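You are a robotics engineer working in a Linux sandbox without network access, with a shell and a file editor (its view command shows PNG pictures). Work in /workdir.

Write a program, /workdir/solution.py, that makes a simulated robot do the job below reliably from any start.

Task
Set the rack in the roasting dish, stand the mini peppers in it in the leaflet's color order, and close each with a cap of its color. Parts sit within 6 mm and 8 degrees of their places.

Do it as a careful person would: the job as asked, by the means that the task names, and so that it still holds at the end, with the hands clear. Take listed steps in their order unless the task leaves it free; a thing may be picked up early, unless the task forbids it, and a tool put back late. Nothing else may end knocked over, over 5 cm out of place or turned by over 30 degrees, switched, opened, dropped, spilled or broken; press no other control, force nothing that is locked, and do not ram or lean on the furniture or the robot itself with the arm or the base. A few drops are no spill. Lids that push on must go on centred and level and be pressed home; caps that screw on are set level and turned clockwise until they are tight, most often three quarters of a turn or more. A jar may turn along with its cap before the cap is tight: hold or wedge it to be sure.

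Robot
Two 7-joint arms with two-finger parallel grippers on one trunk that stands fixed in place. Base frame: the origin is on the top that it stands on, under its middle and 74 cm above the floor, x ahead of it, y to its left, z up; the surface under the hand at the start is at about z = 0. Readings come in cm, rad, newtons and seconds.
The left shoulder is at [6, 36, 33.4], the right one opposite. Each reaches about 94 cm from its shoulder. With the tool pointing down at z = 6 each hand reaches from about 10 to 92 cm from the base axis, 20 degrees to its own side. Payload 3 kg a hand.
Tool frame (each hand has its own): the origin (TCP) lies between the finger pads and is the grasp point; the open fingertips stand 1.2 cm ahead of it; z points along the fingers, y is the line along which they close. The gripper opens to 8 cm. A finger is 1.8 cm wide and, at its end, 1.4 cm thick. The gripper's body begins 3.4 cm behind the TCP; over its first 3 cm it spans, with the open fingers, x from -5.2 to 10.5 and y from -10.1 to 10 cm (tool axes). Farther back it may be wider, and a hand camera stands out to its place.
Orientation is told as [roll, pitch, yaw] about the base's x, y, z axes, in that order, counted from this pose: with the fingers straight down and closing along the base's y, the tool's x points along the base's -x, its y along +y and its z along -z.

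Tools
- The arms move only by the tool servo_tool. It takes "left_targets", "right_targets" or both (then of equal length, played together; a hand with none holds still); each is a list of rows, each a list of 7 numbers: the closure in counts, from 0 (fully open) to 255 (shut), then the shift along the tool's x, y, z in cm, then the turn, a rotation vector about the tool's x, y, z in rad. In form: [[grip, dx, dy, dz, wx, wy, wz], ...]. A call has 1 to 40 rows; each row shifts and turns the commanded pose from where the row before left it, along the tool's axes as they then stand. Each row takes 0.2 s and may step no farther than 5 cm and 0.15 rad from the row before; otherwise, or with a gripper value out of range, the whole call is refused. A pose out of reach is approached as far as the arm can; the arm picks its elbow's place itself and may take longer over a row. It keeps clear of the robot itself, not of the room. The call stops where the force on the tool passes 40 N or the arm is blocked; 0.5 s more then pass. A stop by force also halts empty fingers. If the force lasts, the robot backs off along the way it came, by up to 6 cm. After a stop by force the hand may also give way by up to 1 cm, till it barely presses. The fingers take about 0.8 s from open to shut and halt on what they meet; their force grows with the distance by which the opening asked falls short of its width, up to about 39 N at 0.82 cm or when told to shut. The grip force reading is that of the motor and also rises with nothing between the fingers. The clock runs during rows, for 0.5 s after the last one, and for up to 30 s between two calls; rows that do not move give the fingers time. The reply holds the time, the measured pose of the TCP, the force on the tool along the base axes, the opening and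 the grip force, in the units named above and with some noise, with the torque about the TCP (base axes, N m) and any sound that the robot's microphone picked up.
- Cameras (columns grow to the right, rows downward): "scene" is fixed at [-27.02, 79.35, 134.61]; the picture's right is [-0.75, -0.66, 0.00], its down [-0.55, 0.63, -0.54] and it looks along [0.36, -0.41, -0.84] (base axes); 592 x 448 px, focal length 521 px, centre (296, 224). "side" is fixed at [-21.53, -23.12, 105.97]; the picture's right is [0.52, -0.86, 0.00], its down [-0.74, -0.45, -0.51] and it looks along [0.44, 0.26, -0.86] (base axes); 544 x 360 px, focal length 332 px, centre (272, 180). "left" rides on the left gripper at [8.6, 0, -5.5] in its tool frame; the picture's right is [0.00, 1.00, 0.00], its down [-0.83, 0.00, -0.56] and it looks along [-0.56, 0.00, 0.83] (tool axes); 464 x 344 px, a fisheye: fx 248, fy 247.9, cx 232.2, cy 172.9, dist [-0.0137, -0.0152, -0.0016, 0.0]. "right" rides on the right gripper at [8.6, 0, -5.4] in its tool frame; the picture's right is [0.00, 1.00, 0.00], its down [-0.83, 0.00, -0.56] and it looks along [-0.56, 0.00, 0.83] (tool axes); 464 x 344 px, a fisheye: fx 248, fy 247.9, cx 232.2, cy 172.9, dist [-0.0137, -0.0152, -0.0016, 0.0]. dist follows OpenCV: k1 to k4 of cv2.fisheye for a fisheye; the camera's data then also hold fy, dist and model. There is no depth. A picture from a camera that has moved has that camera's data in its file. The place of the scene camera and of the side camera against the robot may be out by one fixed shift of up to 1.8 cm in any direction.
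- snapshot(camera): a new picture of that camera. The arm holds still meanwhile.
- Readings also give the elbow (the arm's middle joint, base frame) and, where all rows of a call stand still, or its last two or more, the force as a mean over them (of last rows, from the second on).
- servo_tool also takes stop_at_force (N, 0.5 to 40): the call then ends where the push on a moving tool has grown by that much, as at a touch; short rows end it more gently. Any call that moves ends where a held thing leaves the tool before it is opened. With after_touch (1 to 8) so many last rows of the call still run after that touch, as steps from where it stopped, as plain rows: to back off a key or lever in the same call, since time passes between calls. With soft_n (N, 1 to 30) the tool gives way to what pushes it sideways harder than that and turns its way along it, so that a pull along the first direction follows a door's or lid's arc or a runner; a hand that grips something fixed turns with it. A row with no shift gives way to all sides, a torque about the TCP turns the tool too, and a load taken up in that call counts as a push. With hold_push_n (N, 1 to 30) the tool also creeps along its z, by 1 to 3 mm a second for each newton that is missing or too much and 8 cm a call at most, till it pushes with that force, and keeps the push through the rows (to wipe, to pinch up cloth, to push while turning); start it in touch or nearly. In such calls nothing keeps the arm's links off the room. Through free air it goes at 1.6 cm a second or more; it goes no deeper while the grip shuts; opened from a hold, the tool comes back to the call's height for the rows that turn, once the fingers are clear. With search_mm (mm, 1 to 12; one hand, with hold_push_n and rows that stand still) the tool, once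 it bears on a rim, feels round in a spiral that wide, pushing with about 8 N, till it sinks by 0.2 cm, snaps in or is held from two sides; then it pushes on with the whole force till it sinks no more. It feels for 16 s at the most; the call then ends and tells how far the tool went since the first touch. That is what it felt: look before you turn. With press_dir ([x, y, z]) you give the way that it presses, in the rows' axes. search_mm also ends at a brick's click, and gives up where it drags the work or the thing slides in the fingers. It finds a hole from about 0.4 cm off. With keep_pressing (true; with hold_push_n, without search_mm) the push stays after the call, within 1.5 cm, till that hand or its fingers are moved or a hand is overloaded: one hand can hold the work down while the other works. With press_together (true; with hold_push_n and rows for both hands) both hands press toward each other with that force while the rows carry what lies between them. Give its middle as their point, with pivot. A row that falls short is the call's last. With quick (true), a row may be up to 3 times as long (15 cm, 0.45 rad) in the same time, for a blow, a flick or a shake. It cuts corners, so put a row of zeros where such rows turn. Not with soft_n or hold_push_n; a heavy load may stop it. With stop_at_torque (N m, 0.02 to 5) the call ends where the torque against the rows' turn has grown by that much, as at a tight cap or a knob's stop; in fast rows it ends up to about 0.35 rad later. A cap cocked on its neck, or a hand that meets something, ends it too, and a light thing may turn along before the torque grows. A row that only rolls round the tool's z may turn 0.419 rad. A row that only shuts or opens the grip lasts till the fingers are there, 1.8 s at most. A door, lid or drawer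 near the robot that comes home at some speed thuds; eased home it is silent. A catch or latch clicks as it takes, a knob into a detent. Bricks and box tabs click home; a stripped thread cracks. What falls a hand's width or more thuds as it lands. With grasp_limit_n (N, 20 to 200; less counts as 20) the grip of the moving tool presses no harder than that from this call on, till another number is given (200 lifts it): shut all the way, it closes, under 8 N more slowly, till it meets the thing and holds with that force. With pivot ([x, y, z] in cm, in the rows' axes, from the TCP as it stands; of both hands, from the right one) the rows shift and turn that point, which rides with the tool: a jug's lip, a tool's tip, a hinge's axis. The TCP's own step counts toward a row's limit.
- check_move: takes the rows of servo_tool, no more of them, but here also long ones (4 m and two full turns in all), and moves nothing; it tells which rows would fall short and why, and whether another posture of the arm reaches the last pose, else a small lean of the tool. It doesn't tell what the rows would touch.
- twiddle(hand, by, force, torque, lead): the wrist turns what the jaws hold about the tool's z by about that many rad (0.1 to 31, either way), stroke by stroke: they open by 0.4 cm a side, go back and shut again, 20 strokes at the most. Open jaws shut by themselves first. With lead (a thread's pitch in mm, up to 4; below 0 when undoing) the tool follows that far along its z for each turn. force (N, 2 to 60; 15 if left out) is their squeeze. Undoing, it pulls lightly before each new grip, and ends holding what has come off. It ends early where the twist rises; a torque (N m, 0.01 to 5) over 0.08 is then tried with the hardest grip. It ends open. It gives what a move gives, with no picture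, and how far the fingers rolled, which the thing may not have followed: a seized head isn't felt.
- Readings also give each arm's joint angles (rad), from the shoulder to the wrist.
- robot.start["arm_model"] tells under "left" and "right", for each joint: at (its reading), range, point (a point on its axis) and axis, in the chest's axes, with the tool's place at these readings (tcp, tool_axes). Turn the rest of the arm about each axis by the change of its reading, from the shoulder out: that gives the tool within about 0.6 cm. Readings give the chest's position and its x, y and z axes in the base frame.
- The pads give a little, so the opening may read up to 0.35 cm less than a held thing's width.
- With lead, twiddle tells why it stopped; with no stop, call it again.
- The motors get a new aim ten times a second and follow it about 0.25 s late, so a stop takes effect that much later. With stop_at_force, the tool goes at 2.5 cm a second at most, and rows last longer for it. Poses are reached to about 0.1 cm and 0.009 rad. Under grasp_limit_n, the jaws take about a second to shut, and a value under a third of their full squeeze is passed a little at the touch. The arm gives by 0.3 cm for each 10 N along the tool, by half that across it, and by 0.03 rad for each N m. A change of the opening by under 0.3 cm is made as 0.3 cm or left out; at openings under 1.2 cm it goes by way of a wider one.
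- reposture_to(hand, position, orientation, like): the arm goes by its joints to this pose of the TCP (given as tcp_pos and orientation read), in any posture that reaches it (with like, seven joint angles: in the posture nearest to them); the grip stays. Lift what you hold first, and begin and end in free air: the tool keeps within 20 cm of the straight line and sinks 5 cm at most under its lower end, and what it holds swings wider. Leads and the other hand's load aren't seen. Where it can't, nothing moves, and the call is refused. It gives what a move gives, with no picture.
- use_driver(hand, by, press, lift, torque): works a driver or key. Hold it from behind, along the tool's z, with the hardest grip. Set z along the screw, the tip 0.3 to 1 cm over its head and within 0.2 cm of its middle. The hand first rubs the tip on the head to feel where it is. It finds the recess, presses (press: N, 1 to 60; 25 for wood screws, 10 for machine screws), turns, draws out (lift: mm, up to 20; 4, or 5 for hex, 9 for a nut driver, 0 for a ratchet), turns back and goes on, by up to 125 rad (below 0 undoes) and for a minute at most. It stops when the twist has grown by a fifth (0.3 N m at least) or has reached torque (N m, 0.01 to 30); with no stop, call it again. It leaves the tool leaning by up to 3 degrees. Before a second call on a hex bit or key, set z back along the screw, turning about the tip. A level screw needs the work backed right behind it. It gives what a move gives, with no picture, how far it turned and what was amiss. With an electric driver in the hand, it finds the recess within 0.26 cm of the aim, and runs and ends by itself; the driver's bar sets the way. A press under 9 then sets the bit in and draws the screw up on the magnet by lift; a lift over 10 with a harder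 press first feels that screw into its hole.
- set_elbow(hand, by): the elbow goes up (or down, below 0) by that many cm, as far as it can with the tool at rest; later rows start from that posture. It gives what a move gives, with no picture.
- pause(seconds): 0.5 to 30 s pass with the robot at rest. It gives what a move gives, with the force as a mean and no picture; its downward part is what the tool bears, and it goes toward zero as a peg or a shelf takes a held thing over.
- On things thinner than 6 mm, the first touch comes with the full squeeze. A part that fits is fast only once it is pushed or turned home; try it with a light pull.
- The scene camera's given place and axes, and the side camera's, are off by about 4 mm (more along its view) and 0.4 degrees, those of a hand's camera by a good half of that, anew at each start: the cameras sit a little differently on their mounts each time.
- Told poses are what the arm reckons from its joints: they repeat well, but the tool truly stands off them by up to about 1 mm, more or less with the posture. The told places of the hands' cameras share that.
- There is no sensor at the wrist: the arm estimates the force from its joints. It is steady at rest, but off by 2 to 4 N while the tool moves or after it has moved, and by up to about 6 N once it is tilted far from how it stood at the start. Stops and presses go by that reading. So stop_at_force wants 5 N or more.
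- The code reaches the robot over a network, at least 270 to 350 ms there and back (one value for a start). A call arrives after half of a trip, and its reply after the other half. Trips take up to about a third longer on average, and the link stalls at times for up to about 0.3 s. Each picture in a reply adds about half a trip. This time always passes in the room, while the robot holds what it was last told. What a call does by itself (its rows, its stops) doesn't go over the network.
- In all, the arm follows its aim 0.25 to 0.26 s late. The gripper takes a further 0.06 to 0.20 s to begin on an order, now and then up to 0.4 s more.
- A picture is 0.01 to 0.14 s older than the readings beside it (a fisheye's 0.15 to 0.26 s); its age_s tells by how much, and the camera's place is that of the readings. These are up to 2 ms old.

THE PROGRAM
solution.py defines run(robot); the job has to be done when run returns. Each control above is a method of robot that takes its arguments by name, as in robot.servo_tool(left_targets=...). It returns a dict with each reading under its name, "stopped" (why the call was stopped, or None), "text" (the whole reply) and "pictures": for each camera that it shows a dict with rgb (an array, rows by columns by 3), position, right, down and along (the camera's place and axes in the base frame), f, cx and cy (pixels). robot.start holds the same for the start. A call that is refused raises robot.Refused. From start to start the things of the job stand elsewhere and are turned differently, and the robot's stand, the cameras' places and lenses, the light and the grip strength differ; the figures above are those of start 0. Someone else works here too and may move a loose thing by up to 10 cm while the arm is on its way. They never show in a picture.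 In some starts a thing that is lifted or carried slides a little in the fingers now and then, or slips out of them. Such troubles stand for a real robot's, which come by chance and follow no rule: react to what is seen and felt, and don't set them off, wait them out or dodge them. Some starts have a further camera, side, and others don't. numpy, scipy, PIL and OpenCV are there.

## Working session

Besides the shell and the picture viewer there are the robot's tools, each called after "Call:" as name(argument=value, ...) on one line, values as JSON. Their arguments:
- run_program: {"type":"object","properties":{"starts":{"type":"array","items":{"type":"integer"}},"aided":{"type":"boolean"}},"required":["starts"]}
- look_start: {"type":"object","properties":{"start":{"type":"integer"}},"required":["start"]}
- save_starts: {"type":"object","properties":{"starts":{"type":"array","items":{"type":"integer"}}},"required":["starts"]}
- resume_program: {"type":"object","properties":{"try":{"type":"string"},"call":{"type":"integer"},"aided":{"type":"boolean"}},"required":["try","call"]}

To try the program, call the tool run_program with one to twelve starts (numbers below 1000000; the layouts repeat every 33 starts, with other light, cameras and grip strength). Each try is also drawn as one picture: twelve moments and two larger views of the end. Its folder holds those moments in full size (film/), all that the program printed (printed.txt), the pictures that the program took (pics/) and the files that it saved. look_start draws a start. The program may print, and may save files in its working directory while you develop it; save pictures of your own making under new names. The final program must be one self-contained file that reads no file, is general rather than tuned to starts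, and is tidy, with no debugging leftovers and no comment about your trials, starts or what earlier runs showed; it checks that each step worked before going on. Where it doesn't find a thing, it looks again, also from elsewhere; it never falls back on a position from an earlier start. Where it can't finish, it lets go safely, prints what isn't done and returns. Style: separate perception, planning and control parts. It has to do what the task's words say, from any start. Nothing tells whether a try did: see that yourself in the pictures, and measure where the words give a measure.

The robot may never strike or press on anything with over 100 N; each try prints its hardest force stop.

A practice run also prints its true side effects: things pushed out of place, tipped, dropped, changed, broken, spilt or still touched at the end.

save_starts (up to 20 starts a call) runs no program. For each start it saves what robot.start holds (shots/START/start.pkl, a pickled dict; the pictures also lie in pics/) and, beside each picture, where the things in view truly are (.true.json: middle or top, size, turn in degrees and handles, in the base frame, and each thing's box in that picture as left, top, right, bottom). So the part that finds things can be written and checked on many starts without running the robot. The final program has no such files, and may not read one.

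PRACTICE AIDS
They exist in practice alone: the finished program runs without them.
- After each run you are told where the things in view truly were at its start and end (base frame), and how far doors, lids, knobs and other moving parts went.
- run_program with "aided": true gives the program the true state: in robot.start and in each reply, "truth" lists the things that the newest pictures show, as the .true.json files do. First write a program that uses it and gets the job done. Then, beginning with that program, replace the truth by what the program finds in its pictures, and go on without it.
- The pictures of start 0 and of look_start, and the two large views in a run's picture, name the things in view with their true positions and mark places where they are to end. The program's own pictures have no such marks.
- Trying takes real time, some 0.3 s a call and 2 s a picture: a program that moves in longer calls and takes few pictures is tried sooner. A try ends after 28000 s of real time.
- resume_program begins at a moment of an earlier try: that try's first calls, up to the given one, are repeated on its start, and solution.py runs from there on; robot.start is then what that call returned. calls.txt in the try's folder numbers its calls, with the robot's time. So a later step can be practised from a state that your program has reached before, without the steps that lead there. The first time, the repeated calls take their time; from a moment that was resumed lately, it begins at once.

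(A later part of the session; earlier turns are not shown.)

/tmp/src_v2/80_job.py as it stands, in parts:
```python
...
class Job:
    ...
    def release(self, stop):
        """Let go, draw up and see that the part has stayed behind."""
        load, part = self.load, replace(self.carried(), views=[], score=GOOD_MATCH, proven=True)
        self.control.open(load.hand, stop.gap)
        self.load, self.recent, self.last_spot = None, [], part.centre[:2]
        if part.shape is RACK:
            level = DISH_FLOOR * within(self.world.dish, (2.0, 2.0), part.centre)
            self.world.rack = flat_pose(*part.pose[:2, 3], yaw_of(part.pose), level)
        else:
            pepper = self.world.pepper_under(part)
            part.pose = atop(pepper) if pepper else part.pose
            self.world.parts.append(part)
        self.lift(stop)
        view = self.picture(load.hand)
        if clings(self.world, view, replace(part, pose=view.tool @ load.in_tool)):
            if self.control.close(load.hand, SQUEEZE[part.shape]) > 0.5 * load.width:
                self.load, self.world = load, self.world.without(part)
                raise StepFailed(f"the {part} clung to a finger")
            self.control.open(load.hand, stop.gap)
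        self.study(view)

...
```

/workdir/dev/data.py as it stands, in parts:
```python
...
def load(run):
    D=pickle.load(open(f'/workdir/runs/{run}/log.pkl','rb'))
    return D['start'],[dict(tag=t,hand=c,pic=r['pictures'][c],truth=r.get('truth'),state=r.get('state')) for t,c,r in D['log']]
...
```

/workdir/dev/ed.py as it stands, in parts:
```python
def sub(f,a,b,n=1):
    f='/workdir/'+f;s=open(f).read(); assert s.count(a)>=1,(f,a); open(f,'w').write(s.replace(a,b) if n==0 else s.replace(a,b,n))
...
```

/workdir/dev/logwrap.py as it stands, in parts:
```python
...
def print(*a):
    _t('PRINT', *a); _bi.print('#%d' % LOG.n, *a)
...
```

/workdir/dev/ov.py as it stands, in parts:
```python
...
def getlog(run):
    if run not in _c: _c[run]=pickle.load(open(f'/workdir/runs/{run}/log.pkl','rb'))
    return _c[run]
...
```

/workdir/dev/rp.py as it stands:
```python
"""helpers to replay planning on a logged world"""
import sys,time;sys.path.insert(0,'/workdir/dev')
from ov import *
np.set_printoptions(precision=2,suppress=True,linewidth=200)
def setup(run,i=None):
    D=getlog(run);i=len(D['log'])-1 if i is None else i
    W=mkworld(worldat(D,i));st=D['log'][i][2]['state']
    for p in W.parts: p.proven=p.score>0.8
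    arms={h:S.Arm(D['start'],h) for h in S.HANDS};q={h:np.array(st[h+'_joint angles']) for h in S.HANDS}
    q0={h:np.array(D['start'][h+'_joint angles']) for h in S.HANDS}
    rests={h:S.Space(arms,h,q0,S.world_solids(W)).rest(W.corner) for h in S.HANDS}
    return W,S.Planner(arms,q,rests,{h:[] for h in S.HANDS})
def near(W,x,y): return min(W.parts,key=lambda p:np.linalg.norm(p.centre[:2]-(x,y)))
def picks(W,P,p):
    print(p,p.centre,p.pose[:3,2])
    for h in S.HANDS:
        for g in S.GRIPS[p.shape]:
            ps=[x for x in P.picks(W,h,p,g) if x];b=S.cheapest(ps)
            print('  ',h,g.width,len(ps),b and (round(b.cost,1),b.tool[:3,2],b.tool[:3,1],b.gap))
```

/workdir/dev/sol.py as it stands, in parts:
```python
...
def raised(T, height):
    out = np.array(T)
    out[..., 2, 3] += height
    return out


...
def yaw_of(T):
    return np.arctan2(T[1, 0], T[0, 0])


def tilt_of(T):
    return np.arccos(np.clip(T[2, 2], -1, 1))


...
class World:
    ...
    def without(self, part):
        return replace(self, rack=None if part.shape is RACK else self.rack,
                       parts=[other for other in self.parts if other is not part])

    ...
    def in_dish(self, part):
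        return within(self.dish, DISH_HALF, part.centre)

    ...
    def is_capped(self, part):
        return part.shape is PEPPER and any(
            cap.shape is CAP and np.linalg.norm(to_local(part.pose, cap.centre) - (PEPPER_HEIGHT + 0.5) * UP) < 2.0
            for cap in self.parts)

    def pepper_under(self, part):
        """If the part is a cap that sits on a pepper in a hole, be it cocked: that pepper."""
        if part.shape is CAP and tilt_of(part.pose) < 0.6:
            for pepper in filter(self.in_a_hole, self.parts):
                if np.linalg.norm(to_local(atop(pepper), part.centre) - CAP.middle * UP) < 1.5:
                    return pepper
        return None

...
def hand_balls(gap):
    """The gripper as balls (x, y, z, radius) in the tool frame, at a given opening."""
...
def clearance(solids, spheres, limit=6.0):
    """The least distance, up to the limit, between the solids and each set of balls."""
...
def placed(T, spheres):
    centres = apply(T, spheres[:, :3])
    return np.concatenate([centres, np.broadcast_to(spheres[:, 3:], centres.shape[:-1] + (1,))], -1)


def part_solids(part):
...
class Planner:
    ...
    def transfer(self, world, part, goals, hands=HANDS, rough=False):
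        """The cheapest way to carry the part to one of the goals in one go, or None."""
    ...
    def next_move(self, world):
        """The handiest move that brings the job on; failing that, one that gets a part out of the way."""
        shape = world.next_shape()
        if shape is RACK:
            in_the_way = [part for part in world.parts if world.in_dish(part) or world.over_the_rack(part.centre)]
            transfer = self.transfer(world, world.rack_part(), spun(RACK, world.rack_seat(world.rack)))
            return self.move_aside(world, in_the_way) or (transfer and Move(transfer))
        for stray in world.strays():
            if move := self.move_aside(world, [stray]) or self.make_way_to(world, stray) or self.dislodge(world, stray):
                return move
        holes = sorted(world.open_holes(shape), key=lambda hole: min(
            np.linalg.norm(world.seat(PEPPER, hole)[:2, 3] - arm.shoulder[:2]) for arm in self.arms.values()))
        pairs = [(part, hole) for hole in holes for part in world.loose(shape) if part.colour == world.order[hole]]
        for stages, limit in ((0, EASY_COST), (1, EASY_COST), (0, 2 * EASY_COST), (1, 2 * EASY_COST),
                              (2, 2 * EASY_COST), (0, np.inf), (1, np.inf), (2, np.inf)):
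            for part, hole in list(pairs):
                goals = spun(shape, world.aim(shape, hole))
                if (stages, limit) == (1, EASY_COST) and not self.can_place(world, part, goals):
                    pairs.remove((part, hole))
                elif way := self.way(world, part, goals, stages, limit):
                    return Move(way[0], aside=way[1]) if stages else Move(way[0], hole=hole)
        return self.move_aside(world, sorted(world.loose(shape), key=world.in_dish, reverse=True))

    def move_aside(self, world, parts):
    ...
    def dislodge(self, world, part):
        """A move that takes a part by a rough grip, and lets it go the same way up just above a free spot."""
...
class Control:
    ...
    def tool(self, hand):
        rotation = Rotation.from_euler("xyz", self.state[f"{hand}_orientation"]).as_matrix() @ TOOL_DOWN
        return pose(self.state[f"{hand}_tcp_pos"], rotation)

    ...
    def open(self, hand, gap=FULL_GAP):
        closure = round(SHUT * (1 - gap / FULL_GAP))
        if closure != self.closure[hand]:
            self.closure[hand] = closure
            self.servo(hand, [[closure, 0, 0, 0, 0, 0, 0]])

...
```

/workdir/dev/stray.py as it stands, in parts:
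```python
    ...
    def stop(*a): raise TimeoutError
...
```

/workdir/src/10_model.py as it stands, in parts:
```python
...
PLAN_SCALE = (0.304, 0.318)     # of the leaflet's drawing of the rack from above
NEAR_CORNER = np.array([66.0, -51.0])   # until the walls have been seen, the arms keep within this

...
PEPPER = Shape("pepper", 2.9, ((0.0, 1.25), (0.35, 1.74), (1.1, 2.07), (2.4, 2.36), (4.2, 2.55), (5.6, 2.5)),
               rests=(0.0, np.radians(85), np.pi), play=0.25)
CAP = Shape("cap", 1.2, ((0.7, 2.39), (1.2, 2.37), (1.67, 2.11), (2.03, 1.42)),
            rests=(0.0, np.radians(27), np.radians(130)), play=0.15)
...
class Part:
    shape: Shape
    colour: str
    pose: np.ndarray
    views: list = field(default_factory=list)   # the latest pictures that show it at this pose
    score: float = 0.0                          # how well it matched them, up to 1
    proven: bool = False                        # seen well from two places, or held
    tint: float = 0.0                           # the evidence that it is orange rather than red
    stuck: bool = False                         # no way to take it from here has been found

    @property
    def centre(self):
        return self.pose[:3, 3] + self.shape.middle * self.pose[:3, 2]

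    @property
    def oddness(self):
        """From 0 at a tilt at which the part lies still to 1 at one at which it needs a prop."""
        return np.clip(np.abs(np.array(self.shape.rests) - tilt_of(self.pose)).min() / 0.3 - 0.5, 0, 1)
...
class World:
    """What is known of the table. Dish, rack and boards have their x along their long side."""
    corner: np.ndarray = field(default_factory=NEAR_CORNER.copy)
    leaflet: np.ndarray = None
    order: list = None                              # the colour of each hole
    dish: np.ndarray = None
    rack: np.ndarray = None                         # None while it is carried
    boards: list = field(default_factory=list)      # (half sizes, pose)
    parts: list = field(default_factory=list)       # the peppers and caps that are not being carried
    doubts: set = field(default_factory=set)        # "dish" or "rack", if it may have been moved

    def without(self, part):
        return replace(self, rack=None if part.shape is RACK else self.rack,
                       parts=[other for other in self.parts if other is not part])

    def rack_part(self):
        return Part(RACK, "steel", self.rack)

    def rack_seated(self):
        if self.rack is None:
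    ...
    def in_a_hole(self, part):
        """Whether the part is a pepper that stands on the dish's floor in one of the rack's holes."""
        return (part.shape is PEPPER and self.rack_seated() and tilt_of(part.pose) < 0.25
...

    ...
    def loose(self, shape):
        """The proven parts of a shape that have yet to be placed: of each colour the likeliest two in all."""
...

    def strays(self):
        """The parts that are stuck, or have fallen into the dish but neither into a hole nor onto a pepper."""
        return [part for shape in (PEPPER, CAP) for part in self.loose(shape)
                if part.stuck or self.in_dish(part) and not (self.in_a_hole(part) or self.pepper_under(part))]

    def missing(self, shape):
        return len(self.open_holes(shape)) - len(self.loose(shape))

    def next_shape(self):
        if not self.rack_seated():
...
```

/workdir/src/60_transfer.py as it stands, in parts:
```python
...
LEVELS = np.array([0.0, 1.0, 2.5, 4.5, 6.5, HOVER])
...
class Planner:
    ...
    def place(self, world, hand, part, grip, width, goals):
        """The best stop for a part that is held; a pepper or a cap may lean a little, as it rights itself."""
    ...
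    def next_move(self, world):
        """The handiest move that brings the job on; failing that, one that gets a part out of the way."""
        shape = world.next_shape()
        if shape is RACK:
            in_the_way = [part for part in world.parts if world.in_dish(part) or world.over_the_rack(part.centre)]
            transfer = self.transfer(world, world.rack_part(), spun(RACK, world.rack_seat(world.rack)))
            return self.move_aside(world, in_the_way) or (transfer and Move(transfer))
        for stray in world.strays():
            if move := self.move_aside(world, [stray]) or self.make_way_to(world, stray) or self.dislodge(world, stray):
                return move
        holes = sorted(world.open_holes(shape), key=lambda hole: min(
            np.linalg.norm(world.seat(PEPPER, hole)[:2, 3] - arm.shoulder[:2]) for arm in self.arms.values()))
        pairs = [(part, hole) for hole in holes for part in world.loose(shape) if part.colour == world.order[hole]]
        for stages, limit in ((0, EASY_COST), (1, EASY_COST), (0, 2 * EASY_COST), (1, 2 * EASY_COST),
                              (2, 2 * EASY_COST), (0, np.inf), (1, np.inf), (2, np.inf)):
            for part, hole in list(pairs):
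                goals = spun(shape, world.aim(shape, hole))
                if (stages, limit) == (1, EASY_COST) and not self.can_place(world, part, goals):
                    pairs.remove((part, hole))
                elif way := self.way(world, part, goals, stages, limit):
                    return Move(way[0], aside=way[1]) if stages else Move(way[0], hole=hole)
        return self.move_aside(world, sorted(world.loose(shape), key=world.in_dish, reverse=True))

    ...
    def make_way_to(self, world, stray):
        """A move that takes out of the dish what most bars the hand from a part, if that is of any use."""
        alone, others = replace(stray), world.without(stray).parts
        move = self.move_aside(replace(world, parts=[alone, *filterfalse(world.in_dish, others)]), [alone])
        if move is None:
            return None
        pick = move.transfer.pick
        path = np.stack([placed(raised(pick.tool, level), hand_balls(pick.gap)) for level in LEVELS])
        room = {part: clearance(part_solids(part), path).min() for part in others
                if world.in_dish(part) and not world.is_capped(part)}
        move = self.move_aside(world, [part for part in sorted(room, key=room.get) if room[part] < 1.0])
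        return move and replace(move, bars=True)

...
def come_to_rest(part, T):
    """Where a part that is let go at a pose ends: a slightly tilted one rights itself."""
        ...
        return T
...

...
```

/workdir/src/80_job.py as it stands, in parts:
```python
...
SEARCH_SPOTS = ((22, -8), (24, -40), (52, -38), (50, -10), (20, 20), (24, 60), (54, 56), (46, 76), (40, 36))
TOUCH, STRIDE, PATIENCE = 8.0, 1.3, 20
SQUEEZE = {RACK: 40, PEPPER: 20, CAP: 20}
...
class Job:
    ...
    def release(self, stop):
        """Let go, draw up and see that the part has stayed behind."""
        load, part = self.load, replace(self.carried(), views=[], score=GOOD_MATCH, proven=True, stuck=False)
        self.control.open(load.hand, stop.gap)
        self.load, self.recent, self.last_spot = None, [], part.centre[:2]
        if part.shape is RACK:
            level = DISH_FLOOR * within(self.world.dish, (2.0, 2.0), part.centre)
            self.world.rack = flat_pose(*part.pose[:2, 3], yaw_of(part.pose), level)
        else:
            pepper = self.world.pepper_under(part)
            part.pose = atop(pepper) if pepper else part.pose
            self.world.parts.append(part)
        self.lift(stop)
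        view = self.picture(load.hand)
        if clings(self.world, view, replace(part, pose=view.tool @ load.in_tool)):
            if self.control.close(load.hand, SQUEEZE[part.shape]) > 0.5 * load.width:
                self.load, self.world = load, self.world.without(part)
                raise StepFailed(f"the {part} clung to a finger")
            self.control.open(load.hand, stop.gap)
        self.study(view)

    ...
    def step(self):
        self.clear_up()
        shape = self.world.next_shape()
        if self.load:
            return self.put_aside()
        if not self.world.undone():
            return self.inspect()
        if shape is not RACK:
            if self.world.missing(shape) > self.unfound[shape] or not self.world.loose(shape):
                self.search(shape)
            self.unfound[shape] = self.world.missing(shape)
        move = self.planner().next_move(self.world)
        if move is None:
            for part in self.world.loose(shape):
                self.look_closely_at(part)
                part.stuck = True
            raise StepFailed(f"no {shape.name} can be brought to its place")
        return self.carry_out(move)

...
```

```bash
cd /workdir; export OMP_NUM_THREADS=1; cd dev; cat > q.py <<'E'
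from rp import *
from dataclasses import replace
W,P=setup('054_start345',96)
p=near(W,46.5,7.6);p.stuck=True
print(p,p.centre,S.tilt_of(p.pose),W.leaflet[:3,3],S.yaw_of(W.leaflet))
print('aside',P.move_aside(W,[p]));
alone, others = replace(p), W.without(p).parts
from itertools import filterfalse
move = P.move_aside(replace(W, parts=[alone, *filterfalse(W.in_dish, others)]), [alone])
print(move and (move.transfer.pick.tool,move.transfer.pick.hand,move.transfer.cost))
pick = move.transfer.pick
path = np.stack([S.placed(S.raised(pick.tool, level), S.hand_balls(pick.gap)) for level in S.LEVELS])
for part in others:
    if W.in_dish(part): print(part,part.centre,W.is_capped(part),S.clearance(S.part_solids(part), path).min())
print('dislodge',P.dislodge(W,p))
E
python3 q.py; python3 ov.py 054_start345 3 1.0 89 90 92
```

```text
red cap [47.11  7.7   1.94] 2.295887517876229 [48.74 17.71 -0.  ] 0.05628607209112149
aside None
NoneTraceback (most recent call last):
  File "/workdir/dev/q.py", line 11, in <module>
    pick = move.transfer.pick
           ^^^^^^^^^^^^^
AttributeError: 'NoneType' object has no attribute 'transfer'
```

View /workdir/view/a.png

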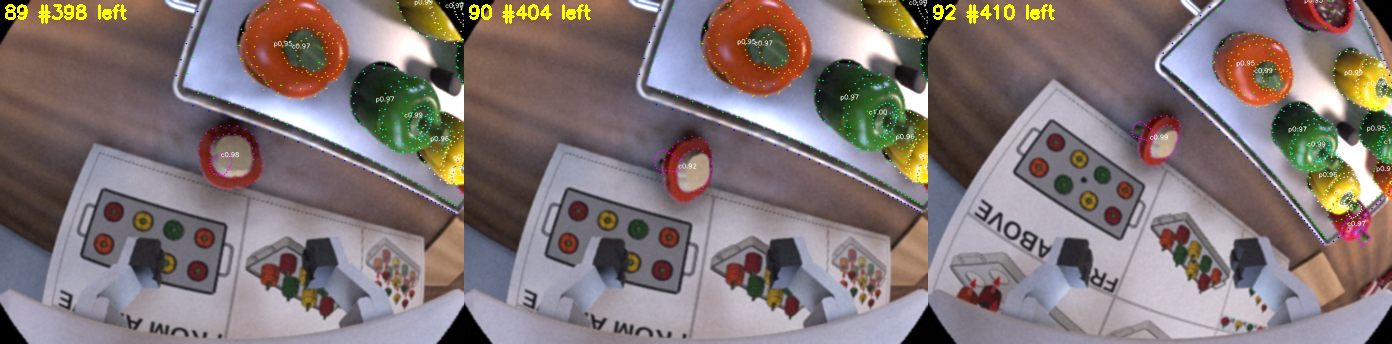

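```bash
cd /workdir; export OMP_NUM_THREADS=1; cd dev; cat ed.py; cat > x.py <<'E'
from ed import *
sub('src/60_transfer.py','''        alone, others = replace(stray), world.without(stray).parts
        move = self.move_aside(replace(world, parts=[alone, *filterfalse(world.in_dish, others)]), [alone])
        if move is None:
            return None
        pick = move.transfer.pick
        path = np.stack([placed(raised(pick.tool, level), hand_balls(pick.gap)) for level in LEVELS])
        room = {part: clearance(part_solids(part), path).min() for part in others
                if world.in_dish(part) and not world.is_capped(part)}
''','''        alone, others = replace(stray), world.without(stray).parts
        emptied = replace(world, parts=[alone, *filterfalse(world.in_dish, others)])
        move = self.move_aside(emptied, [alone]) or self.dislodge(emptied, alone)
        if move is None:
            return None
        pick = move.transfer.pick
        path = np.stack([placed(raised(pick.tool, level), hand_balls(pick.gap)) for level in LEVELS])
        room = {part: clearance(part_solids(part) + part_solids(world.pepper_under(part) or part), path).min()
                for part in others if world.in_dish(part) and not world.is_capped(part)}
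''')
sub('src/60_transfer.py','''            if move := self.move_aside(world, [stray]) or self.make_way_to(world, stray) or self.dislodge(world, stray):''',
'''            if move := self.move_aside(world, [stray]) or self.dislodge(world, stray) or self.make_way_to(world, stray):''') if False else None
sub('src/80_job.py','8.0, 1.3, 20','8.0, 1.3, 36')
E
python3 x.py; cd ..; python3 dev/build.py; cd dev; cat > q.py <<'E'
from rp import *
from dataclasses import replace
run,i,x,y=sys.argv[1],int(sys.argv[2]),float(sys.argv[3]),float(sys.argv[4])
W,P=setup(run,i)
p=near(W,x,y);p.stuck=True
print(p,p.centre,S.tilt_of(p.pose),W.leaflet[:3,3],S.yaw_of(W.leaflet))
for k in range(12):
    t=time.time();P.known_picks={};m=P.next_move(W)
    if m is None: print('none');break
    q=m.transfer.part
    print(k,q,q.centre,'hole',m.hole,'bars',m.bars,'rough',m.rough,m.transfer.pick.hand,round(m.transfer.cost,1),m.transfer.place.part_pose[:3,3],m.transfer.pick.tool[:3,2],m.transfer.pick.tool[:3,1],round(time.time()-t,1))
    if q is p: break
    q.pose=S.come_to_rest(q,m.transfer.place.part_pose) if m.hole is None else m.transfer.place.part_pose
E
python3 q.py 054_start345 93 46.5 7.6;  python3 q.py 054_start346 -1 38.9 10.9 2>&1 | tail -3
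```

```text
def sub(f,a,b,n=1):
    f='/workdir/'+f;s=open(f).read(); assert s.count(a)>=1,(f,a); open(f,'w').write(s.replace(a,b) if n==0 else s.replace(a,b,n))
def between(f,a,b,new):
    """replace from the start of a up to (not including) b"""
    f='/workdir/'+f;s=open(f).read();i=s.index(a);j=s.index(b,i) if b else len(s);open(f,'w').write(s[:i]+new+s[j:])
red cap [47.1   7.65  1.9 ] 2.2990525575307554 [48.74 17.71 -0.  ] 0.05628607209112149
0 orange cap [37.04  7.27  6.5 ] hole None bars True rough False left 3.0 [ 34. -14.   1.] [ 0.  0. -1.] [0.81 0.59 0.  ] 3.6
1 orange pepper [37.22  7.22  3.3 ] hole None bars True rough False left 3.4 [ 50. -16.   0.] [-0.14  0.11 -0.98] [0.6 0.8 0. ] 4.3
2 green cap [36.53 15.33  6.5 ] hole None bars True rough False left 2.8 [36. 52.  0.] [-0.06  0.16 -0.98] [0.95 0.33 0.  ] 2.3
3 green pepper [36.77 15.29  3.3 ] hole None bars True rough False left 2.7 [52. 52.  1.] [-0.16  0.08 -0.98] [0.44 0.9  0.  ] 2.7
4 red cap [47.1   7.65  1.9 ] hole None bars False rough False left 17.1 [ 43.08 -30.     3.12] [ 0.23 -0.26 -0.94] [ 0.21  0.96 -0.21] 0.9
    return _nx.concatenate(arrs, 0, dtype=dtype, casting=casting)
           ~~~~~~~~~~~~~~~^^^^^^^^^^^^^^^^^^^^^^^^^^^^^^^^^^^^^^^
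ValueError: need at least one array to concatenate
```

```bash
cd /workdir/dev; export OMP_NUM_THREADS=1; n=$(python3 -c "
from ov import *
print(len(getlog('054_start346')['log'])-1)"); echo $n; python3 q.py 054_start346 $n 38.9 10.9 2>&1 | tail -12; cat ../runs/054_start346/printed.txt; python3 ov.py 054_start346 2 1.3 $((n-1)) $n; cat stuck.py
```

```text
86
red cap [38.92 10.87  2.02] 2.3117808153394135 [41.22  9.77 -0.  ] 0.06310579104936483
0 orange cap [31.77 12.64  6.5 ] hole None bars True rough False left 2.8 [30. -8.  1.] [ 0.  0. -1.] [-0.59  0.81  0.  ] 6.1
1 orange pepper [31.91 12.66  3.3 ] hole None bars True rough False right 4.1 [ 40. -24.   0.] [-0.12 -0.13 -0.98] [-0.72  0.69 -0.  ] 6.8
2 red cap [38.92 10.87  2.02] hole None bars False rough True left 7.7 [43.11 52.    5.02] [ 0.47 -0.06 -0.88] [-0.2  -0.98 -0.03] 4.5
#272 DROP red cap [43.6  9.8 13.1]
#275 Trying again: the red cap slipped out of the fingers.
#318 Trying again: no cap can be brought to its place.
#378 Not in place: red cap 5.
cpu 221 pics 87 t 932.5 MB 314
"""parts dropped against obstacles: how many have a proper / a rough grip"""
from rp import *
from multiprocessing import Pool
import os,pickle
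def cases(W,P,rng,shape,n):
    sol={'leaflet':S.leaflet_solids(W.leaflet),'dish':S.dish_solids(W.dish),'base':[s for a in P.arms.values() for s in S.base_solids(a)[::2]],
         'wall':S.room_solids(W)[1:3]}
    alls=[s for v in sol.values() for s in v]+S.pole_solids();out=[]
    for kind in ('leaflet','leaflet','dish','dish','dish','base','wall')[:n]:
        while True:
            xy=rng.uniform((8,-50),(W.corner[0],75));tilt=rng.choice(shape.rests[1:3] if shape is S.CAP else (shape.rests[1],))
            p=S.Part(shape,'red',S.pose(),[],0.9,True)
            if S.within(W.dish,S.DISH_HALF,np.r_[xy,0]) or any(S.within(b,np.add(h,2.5),np.r_[xy,0]) for h,b in W.boards): continue
            if kind=='leaflet' and S.to_local(W.leaflet,np.r_[xy,0])[0]>0: continue
            if kind=='wall' and (S.to_local(W.leaflet,np.r_[xy,0])[0]>0 and abs(S.to_local(W.leaflet,np.r_[xy,0])[1])<30 or xy[0]<25): continue
            p.pose=S.resting_at(p,np.r_[xy,0],tilt,S.flat_pose(0,0,rng.uniform(0,7)));b=S.balls(S.body_points(p)[::3],0)
            if -0.2<S.clearance(sol[kind],b)<0.5 and S.clearance(alls,b)>-0.2: out.append((kind,p));break
    return out
def one(run):
    W,P=setup(run);rng=np.random.default_rng(int(run[-3:]));res=[]
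    for shape in (S.CAP,S.CAP,S.PEPPER):
        for kind,p in cases(W,P,rng,shape,7):
            w=S.replace(W,parts=[q for q in W.parts if shape is S.CAP or q.shape is S.PEPPER]+[p]);P.known_picks={}
            t=time.process_time();m=P.move_aside(w,[p]);t1=time.process_time();r=None if m else P.dislodge(w,[p])
            res.append((run,shape.name,kind,bool(m),bool(r),t1-t,time.process_time()-t1,p.pose))
    return res
if __name__=='__main__':
    runs=[r for r in sorted(os.listdir('/workdir/runs')) if r.startswith('042')][:int(sys.argv[1])]
    with Pool(2) as p: R=[x for r in p.map(one,runs,1) for x in r]
    pickle.dump(R,open('/tmp/stuck.pkl','wb'))
    for s in ('cap','pepper'):
        for k in ('leaflet','dish','base','wall'):
            X=[x for x in R if x[1:3]==(s,k)];print(s,k,len(X),'proper',sum(x[3] for x in X),'rough',sum(x[4] for x in X),'cpu max %.0f %.0f'%(max(x[5] for x in X),max(x[6] for x in X)))
```

View /workdir/view/a.png

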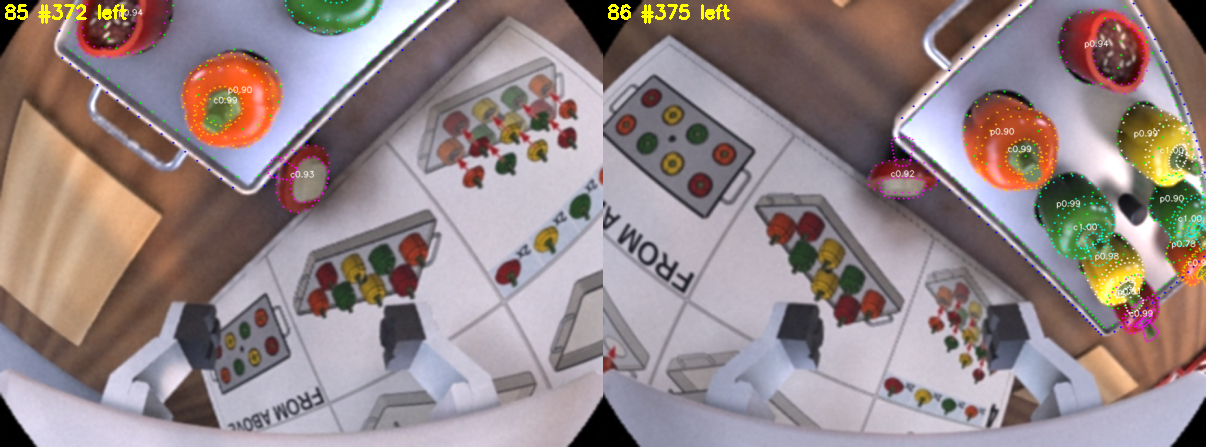

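```bash
cd /workdir; export OMP_NUM_THREADS=1; grep -n "stuck" src/*; cd dev; cat > x.py <<'E'
from ed import *
sub('src/10_model.py','''    stuck: bool = False                         # no way to take it from here has been found
''','')
sub('src/10_model.py','''    doubts: set = field(default_factory=set)        # "dish" or "rack", if it may have been moved
''','''    doubts: set = field(default_factory=set)        # "dish" or "rack", if it may have been moved
    snags: list = field(default_factory=list)       # spots from which a part could not be taken
''')
sub('src/10_model.py','''    def strays(self):
        """The parts that are stuck, or have fallen into the dish but neither into a hole nor onto a pepper."""
        return [part for shape in (PEPPER, CAP) for part in self.loose(shape)
                if part.stuck or self.in_dish(part) and not (self.in_a_hole(part) or self.pepper_under(part))]
''','''    def strays(self):
        """The parts that lie at a snag, or have fallen into the dish but neither into a hole nor onto a pepper."""
        return [part for shape in (PEPPER, CAP) for part in self.loose(shape)
                if any(np.linalg.norm(part.centre - snag) < SNAG_RADIUS for snag in self.snags)
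                or self.in_dish(part) and not (self.in_a_hole(part) or self.pepper_under(part))]

    def clear_snags(self, spot):
        self.snags = [snag for snag in self.snags if np.linalg.norm(spot - snag) > SNAG_RADIUS]
''')
sub('src/10_model.py','''NEAR_CORNER =''','''SNAG_RADIUS = 6.0               # how far a part may roll at a tight spot
NEAR_CORNER =''')
sub('src/80_job.py',''', proven=True, stuck=False)
        self.control.open(load.hand, stop.gap)
''',''', proven=True)
        self.control.open(load.hand, stop.gap)
        self.world.clear_snags(replace(part, pose=load.pick.part_pose).centre)
''')
sub('src/80_job.py','''                part.stuck = True
''','''                self.world.snags.append(part.centre)
''')
E
python3 x.py; cd ..; python3 dev/build.py; python3 dev/lint.py; grep -n -A28 "nasty" dev/build.py | head -80; ls dev
```

```text
src/10_model.py:47:    stuck: bool = False                         # no way to take it from here has been found
src/10_model.py:179:        """The parts that are stuck, or have fallen into the dish but neither into a hole nor onto a pepper."""
src/10_model.py:181:                if part.stuck or self.in_dish(part) and not (self.in_a_hole(part) or self.pepper_under(part))]
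src/80_job.py:375:        load, part = self.load, replace(self.carried(), views=[], score=GOOD_MATCH, proven=True, stuck=False)
src/80_job.py:437:                part.stuck = True
undefined set()
unused []
long [] lines 2679
base.py
bias.pkl
bias.py
build.py
bump.py
cam.py
caps.py
cock.py
cock2.py
colstat.py
data.py
drag.py
drop.py
e1.py
e2.py
e3.py
e4.py
e5.py
e6.py
e7.py
e8.py
ed.py
ends.py
evalone.py
evalparts.py
fitrule.py
fitshape.py
heights.py
hits.sh
insp.py
judge.py
kin.py
labels.py
lint.py
logwrap.py
maps.py
mksurv.py
mlp.py
mont.py
mounts.pkl
nasty.py
ov.py
parts.pkl
q.py
q2.py
relrack.py
routes.py
rp.py
scatter.py
showlog.py
sol.py
stray.py
stuck.py
summ.py
surv.py
survtest.py
t1.py
t2.py
tr.sh
wb.py
wire.py
worlds.pkl
x.py
```

```bash
cd /workdir; cat dev/nasty.py dev/build.py; python3 dev/build.py nasty logwrap
```

```text
_put0 = Job.put
_drops = {}
def _put(self, goals):
    if not _drops:
        rng = np.random.default_rng(int(abs(self.control.robot.start['right_tcp_pos'][0] * 1000 + self.world.dish[1, 3] * 977)))
        _drops.update(rng=rng, pepper=int(rng.integers(9, 12)), cap=int(rng.integers(2, 5)), cap2=1)
    name = self.load.part.shape.name; n = len(self.world.undone())
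    key = next((k for k in (name, name + '2') if _drops.get(k) == n), None)
    if key:
        del _drops[key]; hand, rng = self.load.hand, _drops['rng']
        self.make_room_for(hand)
        for _ in range(40):
            spot = apply(self.world.leaflet, [(rng.uniform(0.5, 2.5), rng.uniform(-19, 19), rng.uniform(12, 15))])[0]
            tools = pose(spot, SPINS[:, :3, :3] @ turn((0, 1, 0), rng.uniform(-0.4, 0.4)) @ TOOL_DOWN)
            space = self.space(hand); tools = tools[space.hand_room(tools, self.spheres(hand)) > 1.5]
            if len(tools):
                _, q, c = space.stances(tools)
                if len(q):
                    self.go(hand, q[np.argmin(c + travel(q, space.q))])
                    print("DROP", self.carried(), np.round(self.carried().centre, 1))
                    self.control.open(hand); self.control.close(hand, 20); self.check_load()
    return _put0(self, goals)
Job.put = _put
import sys,glob
s=''.join(open(f).read() for f in sorted(glob.glob('/workdir/src/*.py'))).rstrip('\n')+'\n'
open('/workdir/dev/sol.py','w').write(s)
if len(sys.argv)>1:
    for f in sys.argv[1:]:
        if f!='final': s+='\n\n'+open(f'/workdir/dev/{f}.py').read()
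    open('/workdir/solution.py','w').write(s)
```

Call:
run_program(starts=[345,346,347,348,352,353], aided=true)

```text
start 345: the program ran to its end; ended at 852 s after 380 calls; force stops 0; side effects: none; picture: runs/055_start345/film.png
truly, at the start (base frame, cm): cream roasting dish middle [32.5, 18.9, 1.7], turned -87.0 degrees; steel pepper rack middle [27.2, 62.4, 2.5], turned -89.0 degrees; red mini pepper middle [24.7, -18.5, 3.8], turned -90.0 degrees; red pepper cap middle [56.5, 50.8, 2.9], turned 0.0 degrees; yellow mini pepper middle [35.7, -10.0, 3.8], turned -12.0 degrees; yellow pepper cap middle [46.2, 46.5, 2.9], turned -50.0 degrees; green mini pepper middle [43.0, -34.5, 2.3], turned -87.0 degrees; green pepper cap middle [44.9, 73.8, 2.9], turned -167.0 degrees; orange mini pepper middle [23.2, -10.0, 3.8], turned 89.0 degrees; orange pepper cap middle [58.0, 61.4, 2.9], turned 113.0 degrees; orange mini pepper middle [36.8, -17.9, 3.8], turned 58.0 degrees; orange pepper cap middle [54.7, 44.0, 2.9], turned 93.0 degrees; green mini pepper middle [15.6, -11.1, 2.8], turned 80.0 degrees; green pepper cap middle [46.2, 54.3, 2.9], turned 110.0 degrees; yellow mini pepper middle [23.4, -34.9, 3.8], turned 52.0 degrees; yellow pepper cap middle [57.4, 72.3, 2.9], turned -91.0 degrees
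truly, at the end (base frame, cm): cream roasting dish middle [32.5, 18.9, 1.7], turned -87.0 degrees; steel pepper rack middle [32.6, 19.0, 2.9], turned -87.0 degrees; red mini pepper middle [36.0, 31.2, 3.2], turned -85.0 degrees; red pepper cap middle [35.9, 31.3, 7.3], turned 176.0 degrees; yellow mini pepper middle [36.5, 23.2, 3.2], turned 32.0 degrees; yellow pepper cap middle [28.2, 14.8, 7.3], turned -157.0 degrees; green mini pepper middle [28.0, 23.0, 3.2], turned 19.0 degrees; green pepper cap middle [27.9, 22.9, 7.3], turned 0.0 degrees; orange mini pepper middle [37.4, 7.2, 3.2], turned 121.0 degrees; orange pepper cap middle [37.4, 7.2, 7.3], turned 40.0 degrees; orange mini pepper middle [27.5, 30.7, 3.2], turned 22.0 degrees; orange pepper cap middle [27.4, 30.8, 7.3], turned 28.0 degrees; green mini pepper middle [37.1, 15.2, 3.2], turned 81.0 degrees; green pepper cap middle [37.0, 15.1, 7.3], turned 3.0 degrees; yellow mini pepper middle [28.3, 14.9, 3.2], turned -57.0 degrees; yellow pepper cap middle [36.3, 23.2, 7.3], turned 101.0 degrees
#144 DROP red pepper [50.1 14.  13.6]
#147 Trying again: the red pepper slipped out of the fingers.
#278 DROP yellow cap [48.9 28.  13.3]
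#281 Trying again: the yellow cap slipped out of the fingers.
#347 DROP yellow cap [50.4 -1.2 13.8]
#380 The job is done.
cpu 106 pics 79 t 851.4 MB 315

start 346: the program ran to its end; ended at 1096 s after 533 calls; force stops 0; side effects: none; picture: runs/055_start346/film.png
truly, at the start (base frame, cm): cream roasting dish middle [26.9, 24.4, 1.7], turned -87.0 degrees; steel pepper rack middle [23.1, 63.6, 2.5], turned -92.0 degrees; red mini pepper middle [10.2, -3.9, 2.8], turned 137.0 degrees; red pepper cap middle [50.2, 60.3, 2.9], turned -4.0 degrees; yellow mini pepper middle [29.3, -1.2, 3.8], turned -14.0 degrees; yellow pepper cap middle [41.0, 52.9, 2.9], turned -48.0 degrees; green mini pepper middle [29.4, -32.4, 3.8], turned 69.0 degrees; green pepper cap middle [40.3, 76.2, 2.9], turned -8.0 degrees; orange mini pepper middle [9.9, -18.5, 2.8], turned -81.0 degrees; orange pepper cap middle [51.1, 69.0, 2.9], turned -100.0 degrees; orange mini pepper middle [33.4, -9.8, 3.8], turned 87.0 degrees; orange pepper cap middle [48.9, 53.2, 2.9], turned 72.0 degrees; green mini pepper middle [20.2, -4.7, 3.8], turned 36.0 degrees; green pepper cap middle [40.8, 60.7, 2.9], turned 112.0 degrees; yellow mini pepper middle [20.5, -28.7, 3.8], turned 61.0 degrees; yellow pepper cap middle [49.8, 79.2, 2.9], turned -132.0 degrees
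truly, at the end (base frame, cm): cream roasting dish middle [26.9, 24.4, 1.7], turned -87.0 degrees; steel pepper rack middle [26.8, 24.3, 2.9], turned -88.0 degrees; red mini pepper middle [23.0, 12.2, 3.2], turned -93.0 degrees; red pepper cap middle [23.1, 12.3, 7.3], turned 92.0 degrees; yellow mini pepper middle [30.8, 28.5, 3.2], turned -40.0 degrees; yellow pepper cap middle [22.6, 20.2, 7.3], turned -40.0 degrees; green mini pepper middle [22.4, 28.1, 3.2], turned 30.0 degrees; green pepper cap middle [22.4, 28.2, 7.3], turned -137.0 degrees; orange mini pepper middle [31.5, 12.5, 3.2], turned -136.0 degrees; orange pepper cap middle [21.8, 36.2, 7.3], turned 147.0 degrees; orange mini pepper middle [22.0, 36.2, 3.2], turned 28.0 degrees; orange pepper cap middle [31.5, 12.6, 7.3], turned 6.0 degrees; green mini pepper middle [31.2, 20.6, 3.2], turned 57.0 degrees; green pepper cap middle [31.2, 20.6, 7.3], turned 78.0 degrees; yellow mini pepper middle [22.8, 20.2, 3.2], turned -10.0 degrees; yellow pepper cap middle [30.9, 28.6, 7.3], turned 179.0 degrees
#145 DROP red pepper [43.2 -7.3 12.3]
#148 Trying again: the red pepper slipped out of the fingers.
#168 Trying again: the red pepper could not be set down there.
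#307 Trying again: the orange cap could not be set down there.
#323 Trying again: the orange cap slipped out of the fingers.
#417 DROP red cap [42.6  5.7 12.9]
#420 Trying again: the red cap slipped out of the fingers.
#465 DROP red cap [43.  -5.8 13.3]
#533 The job is done.
cpu 130 pics 98 t 1096.2 MB 327

start 347: the program ran to its end; ended at 1484 s after 646 calls; force stops 0; side effects: none; picture: runs/055_start347/film.png
truly, at the start (base frame, cm): cream roasting dish middle [26.3, 19.6, 1.7], turned -94.0 degrees; steel pepper rack middle [23.0, 60.3, 2.5], turned -93.0 degrees; red mini pepper middle [66.6, -25.8, 2.3], turned 155.0 degrees; red pepper cap middle [46.9, 54.6, 2.9], turned -90.0 degrees; yellow mini pepper middle [32.4, -12.6, 3.8], turned -84.0 degrees; yellow pepper cap middle [39.0, 46.9, 2.9], turned -50.0 degrees; green mini pepper middle [31.4, -39.4, 3.8], turned 56.0 degrees; green pepper cap middle [38.5, 76.4, 2.1], turned -148.0 degrees; orange mini pepper middle [29.2, -16.6, 3.3], turned -102.0 degrees; orange pepper cap middle [46.9, 62.4, 2.9], turned 30.0 degrees; orange mini pepper middle [33.2, -21.1, 3.8], turned -44.0 degrees; orange pepper cap middle [52.8, 46.8, 2.1], turned 109.0 degrees; green mini pepper middle [18.8, -10.1, 3.8], turned 49.0 degrees; green pepper cap middle [39.0, 54.6, 2.9], turned 110.0 degrees; yellow mini pepper middle [19.6, -36.1, 3.8], turned 52.0 degrees; yellow pepper cap middle [48.3, 76.0, 2.4], turned -131.0 degrees
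truly, at the end (base frame, cm): cream roasting dish middle [26.3, 19.6, 1.7], turned -94.0 degrees; steel pepper rack middle [26.3, 19.6, 2.9], turned -94.0 degrees; red mini pepper middle [21.3, 8.1, 3.2], turned 18.0 degrees; red pepper cap middle [31.2, 31.3, 7.3], turned 119.0 degrees; yellow mini pepper middle [30.8, 23.2, 3.2], turned -120.0 degrees; yellow pepper cap middle [21.5, 16.0, 7.3], turned -141.0 degrees; green mini pepper middle [22.2, 24.0, 3.2], turned 25.0 degrees; green pepper cap middle [22.1, 24.0, 7.3], turned 85.0 degrees; orange mini pepper middle [30.0, 7.4, 3.2], turned -152.0 degrees; orange pepper cap middle [22.6, 31.9, 7.3], turned -81.0 degrees; orange mini pepper middle [22.7, 31.9, 3.2], turned -61.0 degrees; orange pepper cap middle [29.8, 7.4, 7.3], turned 44.0 degrees; green mini pepper middle [30.4, 15.3, 3.2], turned -80.0 degrees; green pepper cap middle [30.2, 15.3, 7.3], turned 30.0 degrees; yellow mini pepper middle [21.5, 16.0, 3.2], turned 45.0 degrees; yellow pepper cap middle [31.0, 23.3, 7.3], turned 15.0 degrees
#179 DROP orange pepper [45.  10.6 12.1]
#182 Trying again: the orange pepper slipped out of the fingers.
#228 Trying again: the red pepper can't be taken as it lies.
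#231 Trying again: the left arm found no free way.
#360 DROP yellow cap [46.8 15.3 13.9]
#363 Trying again: the yellow cap slipped out of the fingers.
#425 Trying again: the fingers closed to 3.5 cm on the yellow cap.
#432 Trying again: the yellow cap can't be taken as it lies.
#435 Trying again: no cap can be brought to its place.
#571 DROP yellow cap [45.   1.8 13.6]
#574 Trying again: the yellow cap slipped out of the fingers.
#646 The job is done.
cpu 217 pics 134 t 1484.2 MB 368

start 348: the program ran to its end; ended at 1246 s after 548 calls; force stops 0; side effects: none; picture: runs/055_start348/film.png
truly, at the start (base frame, cm): cream roasting dish middle [31.4, 18.1, 1.7], turned -93.0 degrees; steel pepper rack middle [27.6, 60.1, 2.5], turned -92.0 degrees; red mini pepper middle [24.7, -18.5, 3.8], turned -90.0 degrees; red pepper cap middle [54.6, 57.0, 2.9], turned -88.0 degrees; yellow mini pepper middle [44.7, -11.8, 2.3], turned -97.0 degrees; yellow pepper cap middle [47.0, 48.9, 2.9], turned -48.0 degrees; green mini pepper middle [44.7, -33.7, 2.3], turned 85.0 degrees; green pepper cap middle [46.0, 72.2, 2.9], turned -8.0 degrees; orange mini pepper middle [23.4, -26.2, 3.8], turned -77.0 degrees; orange pepper cap middle [54.3, 64.8, 2.9], turned 32.0 degrees; orange mini pepper middle [33.3, -18.5, 3.8], turned 10.0 degrees; orange pepper cap middle [57.1, 47.0, 2.9], turned -51.0 degrees; green mini pepper middle [14.9, -12.2, 2.8], turned 169.0 degrees; green pepper cap middle [46.7, 56.7, 2.9], turned 112.0 degrees; yellow mini pepper middle [24.0, -37.0, 3.8], turned 117.0 degrees; yellow pepper cap middle [55.1, 76.1, 2.9], turned 53.0 degrees
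truly, at the end (base frame, cm): cream roasting dish middle [31.4, 18.1, 1.7], turned -93.0 degrees; steel pepper rack middle [31.4, 17.9, 2.9], turned -93.0 degrees; red mini pepper middle [36.1, 29.7, 3.2], turned 57.0 degrees; red pepper cap middle [26.4, 6.2, 7.3], turned 126.0 degrees; yellow mini pepper middle [36.1, 21.8, 3.2], turned 64.0 degrees; yellow pepper cap middle [27.0, 14.2, 7.3], turned 166.0 degrees; green mini pepper middle [27.3, 22.2, 3.2], turned 120.0 degrees; green pepper cap middle [27.2, 22.3, 7.3], turned -105.0 degrees; orange mini pepper middle [27.7, 30.3, 3.2], turned -126.0 degrees; orange pepper cap middle [27.7, 30.3, 7.3], turned -109.0 degrees; orange mini pepper middle [35.3, 5.9, 3.2], turned 35.0 degrees; orange pepper cap middle [35.3, 5.8, 7.3], turned -63.0 degrees; green mini pepper middle [35.3, 13.9, 3.2], turned -150.0 degrees; green pepper cap middle [35.5, 13.8, 7.3], turned 180.0 degrees; yellow mini pepper middle [27.1, 14.1, 3.2], turned 112.0 degrees; yellow pepper cap middle [36.0, 21.8, 7.3], turned 0.0 degrees
#311 DROP green cap [49.1  8.6 13.2]
#314 Trying again: the green cap slipped out of the fingers.
#343 Trying again: a finger touched something on its way to the green cap.
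#350 DROP green cap [49.   4.2 14.2]
#353 Trying again: the green cap slipped out of the fingers.
#368 Trying again: the fingers closed to 3.6 cm on the green cap.
#385 Trying again: no cap can be brought to its place.
#548 The job is done.
cpu 170 pics 117 t 1245.4 MB 359

start 352: the program ran to its end; ended at 2808 s after 1647 calls; force stops 0; side effects: none; picture: runs/055_start352/film.png
truly, at the start (base frame, cm): cream roasting dish middle [33.2, 18.8, 1.7], turned -91.0 degrees; steel pepper rack middle [27.0, 59.4, 2.5], turned -90.0 degrees; red mini pepper middle [25.2, -26.6, 3.8], turned 94.0 degrees; red pepper cap middle [49.2, 73.8, 2.9], turned 169.0 degrees; yellow mini pepper middle [36.0, -12.6, 3.8], turned 18.0 degrees; yellow pepper cap middle [48.6, 45.5, 2.9], turned -110.0 degrees; green mini pepper middle [34.5, -39.8, 3.8], turned -114.0 degrees; green pepper cap middle [42.4, 73.2, 2.9], turned -88.0 degrees; orange mini pepper middle [15.9, -27.6, 2.8], turned 111.0 degrees; orange pepper cap middle [57.8, 57.7, 2.3], turned -132.0 degrees; orange mini pepper middle [34.1, -20.6, 3.8], turned 8.0 degrees; orange pepper cap middle [57.6, 44.9, 2.3], turned -11.0 degrees; green mini pepper middle [15.4, -17.2, 2.8], turned 34.0 degrees; green pepper cap middle [44.2, 54.1, 2.9], turned 109.0 degrees; yellow mini pepper middle [20.6, -37.9, 3.8], turned 157.0 degrees; yellow pepper cap middle [58.1, 72.9, 2.3], turned -19.0 degrees
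truly, at the end (base frame, cm): cream roasting dish middle [33.2, 18.8, 1.7], turned -91.0 degrees; steel pepper rack middle [33.1, 19.0, 2.9], turned -91.0 degrees; red mini pepper middle [37.4, 30.8, 3.2], turned 11.0 degrees; red pepper cap middle [44.6, 21.1, 1.6], turned -82.0 degrees; yellow mini pepper middle [37.5, 22.9, 3.2], turned 37.0 degrees; yellow pepper cap middle [28.7, 14.9, 7.3], turned 173.0 degrees; green mini pepper middle [37.4, 15.0, 3.2], turned -61.0 degrees; green pepper cap middle [28.6, 22.8, 7.3], turned 61.0 degrees; orange mini pepper middle [37.1, 7.0, 3.2], turned 1.0 degrees; orange pepper cap middle [29.0, 30.9, 7.3], turned 76.0 degrees; orange mini pepper middle [29.1, 30.9, 3.2], turned -15.0 degrees; orange pepper cap middle [37.1, 6.9, 7.3], turned -123.0 degrees; green mini pepper middle [28.8, 22.8, 3.2], turned 0.0 degrees; green pepper cap middle [37.3, 14.9, 7.3], turned 18.0 degrees; yellow mini pepper middle [28.7, 14.8, 3.2], turned 137.0 degrees; yellow pepper cap middle [37.4, 22.8, 7.3], turned -158.0 degrees
#62 Trying again: the fingers closed to 0.0 cm on the orange pepper.
#167 DROP green pepper [51.8 -1.1 13.7]
#170 Trying again: the green pepper slipped out of the fingers.
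#306 DROP red cap [49.8 21.5 13.4]
#309 Trying again: the red cap slipped out of the fingers.
#456 Trying again: no cap can be brought to its place.
#1647 Not in place: red cap 5.
cpu 285 pics 624 t 2807.4 MB 885

start 353: the program ran to its end; ended at 1091 s after 494 calls; force stops 0; side effects: none; picture: runs/055_start353/film.png
truly, at the start (base frame, cm): cream roasting dish middle [30.5, 18.0, 1.7], turned -89.0 degrees; steel pepper rack middle [27.2, 59.1, 2.5], turned -86.0 degrees; red mini pepper middle [14.9, -16.9, 2.8], turned 62.0 degrees; red pepper cap middle [52.0, 54.6, 2.9], turned -90.0 degrees; yellow mini pepper middle [33.3, -10.5, 3.8], turned -65.0 degrees; yellow pepper cap middle [44.0, 46.9, 2.9], turned -50.0 degrees; green mini pepper middle [31.0, -45.8, 2.3], turned 20.0 degrees; green pepper cap middle [42.6, 71.7, 2.9], turned 51.0 degrees; orange mini pepper middle [24.7, -26.5, 3.8], turned -15.0 degrees; orange pepper cap middle [52.0, 62.4, 2.9], turned 30.0 degrees; orange mini pepper middle [33.3, -18.5, 3.8], turned 10.0 degrees; orange pepper cap middle [54.8, 43.7, 2.9], turned 147.0 degrees; green mini pepper middle [25.2, -7.2, 3.8], turned -159.0 degrees; green pepper cap middle [44.0, 54.6, 2.9], turned 110.0 degrees; yellow mini pepper middle [21.5, -36.4, 3.8], turned -63.0 degrees; yellow pepper cap middle [54.9, 76.3, 2.1], turned -135.0 degrees
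truly, at the end (base frame, cm): cream roasting dish middle [30.5, 18.0, 1.7], turned -89.0 degrees; steel pepper rack middle [30.5, 18.0, 2.9], turned -89.0 degrees; red mini pepper middle [34.6, 30.2, 3.2], turned 58.0 degrees; red pepper cap middle [26.6, 5.8, 7.3], turned 135.0 degrees; yellow mini pepper middle [34.8, 22.1, 3.2], turned 3.0 degrees; yellow pepper cap middle [34.8, 22.1, 7.3], turned -28.0 degrees; green mini pepper middle [34.9, 13.9, 3.2], turned 103.0 degrees; green pepper cap middle [26.1, 21.8, 7.3], turned -62.0 degrees; orange mini pepper middle [26.1, 29.6, 3.2], turned -71.0 degrees; orange pepper cap middle [26.0, 29.8, 7.3], turned -80.0 degrees; orange mini pepper middle [35.0, 6.0, 3.2], turned 33.0 degrees; orange pepper cap middle [35.1, 6.1, 7.3], turned 51.0 degrees; green mini pepper middle [26.1, 21.7, 3.2], turned -115.0 degrees; green pepper cap middle [34.9, 13.9, 7.3], turned -143.0 degrees; yellow mini pepper middle [26.1, 13.9, 3.2], turned -174.0 degrees; yellow pepper cap middle [26.1, 13.9, 7.3], turned 134.0 degrees
#168 DROP green pepper [50.7 -2.9 13.9]
#171 Trying again: the green pepper slipped out of the fingers.
#197 Trying again: the orange cap need not go there after all.
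#206 Trying again: the green pepper need not go there after all.
#247 Trying again: the fingers closed to 0.0 cm on the red cap.
#308 DROP green cap [49.8  8.1 13.3]
#311 Trying again: the green cap slipped out of the fingers.
#362 DROP green cap [48.8 24.4 12.7]
#377 Trying again: no cap can be brought to its place.
#419 Trying again: the green cap can't be taken as it lies.
#494 The job is done.
cpu 155 pics 110 t 1090.4 MB 358
```

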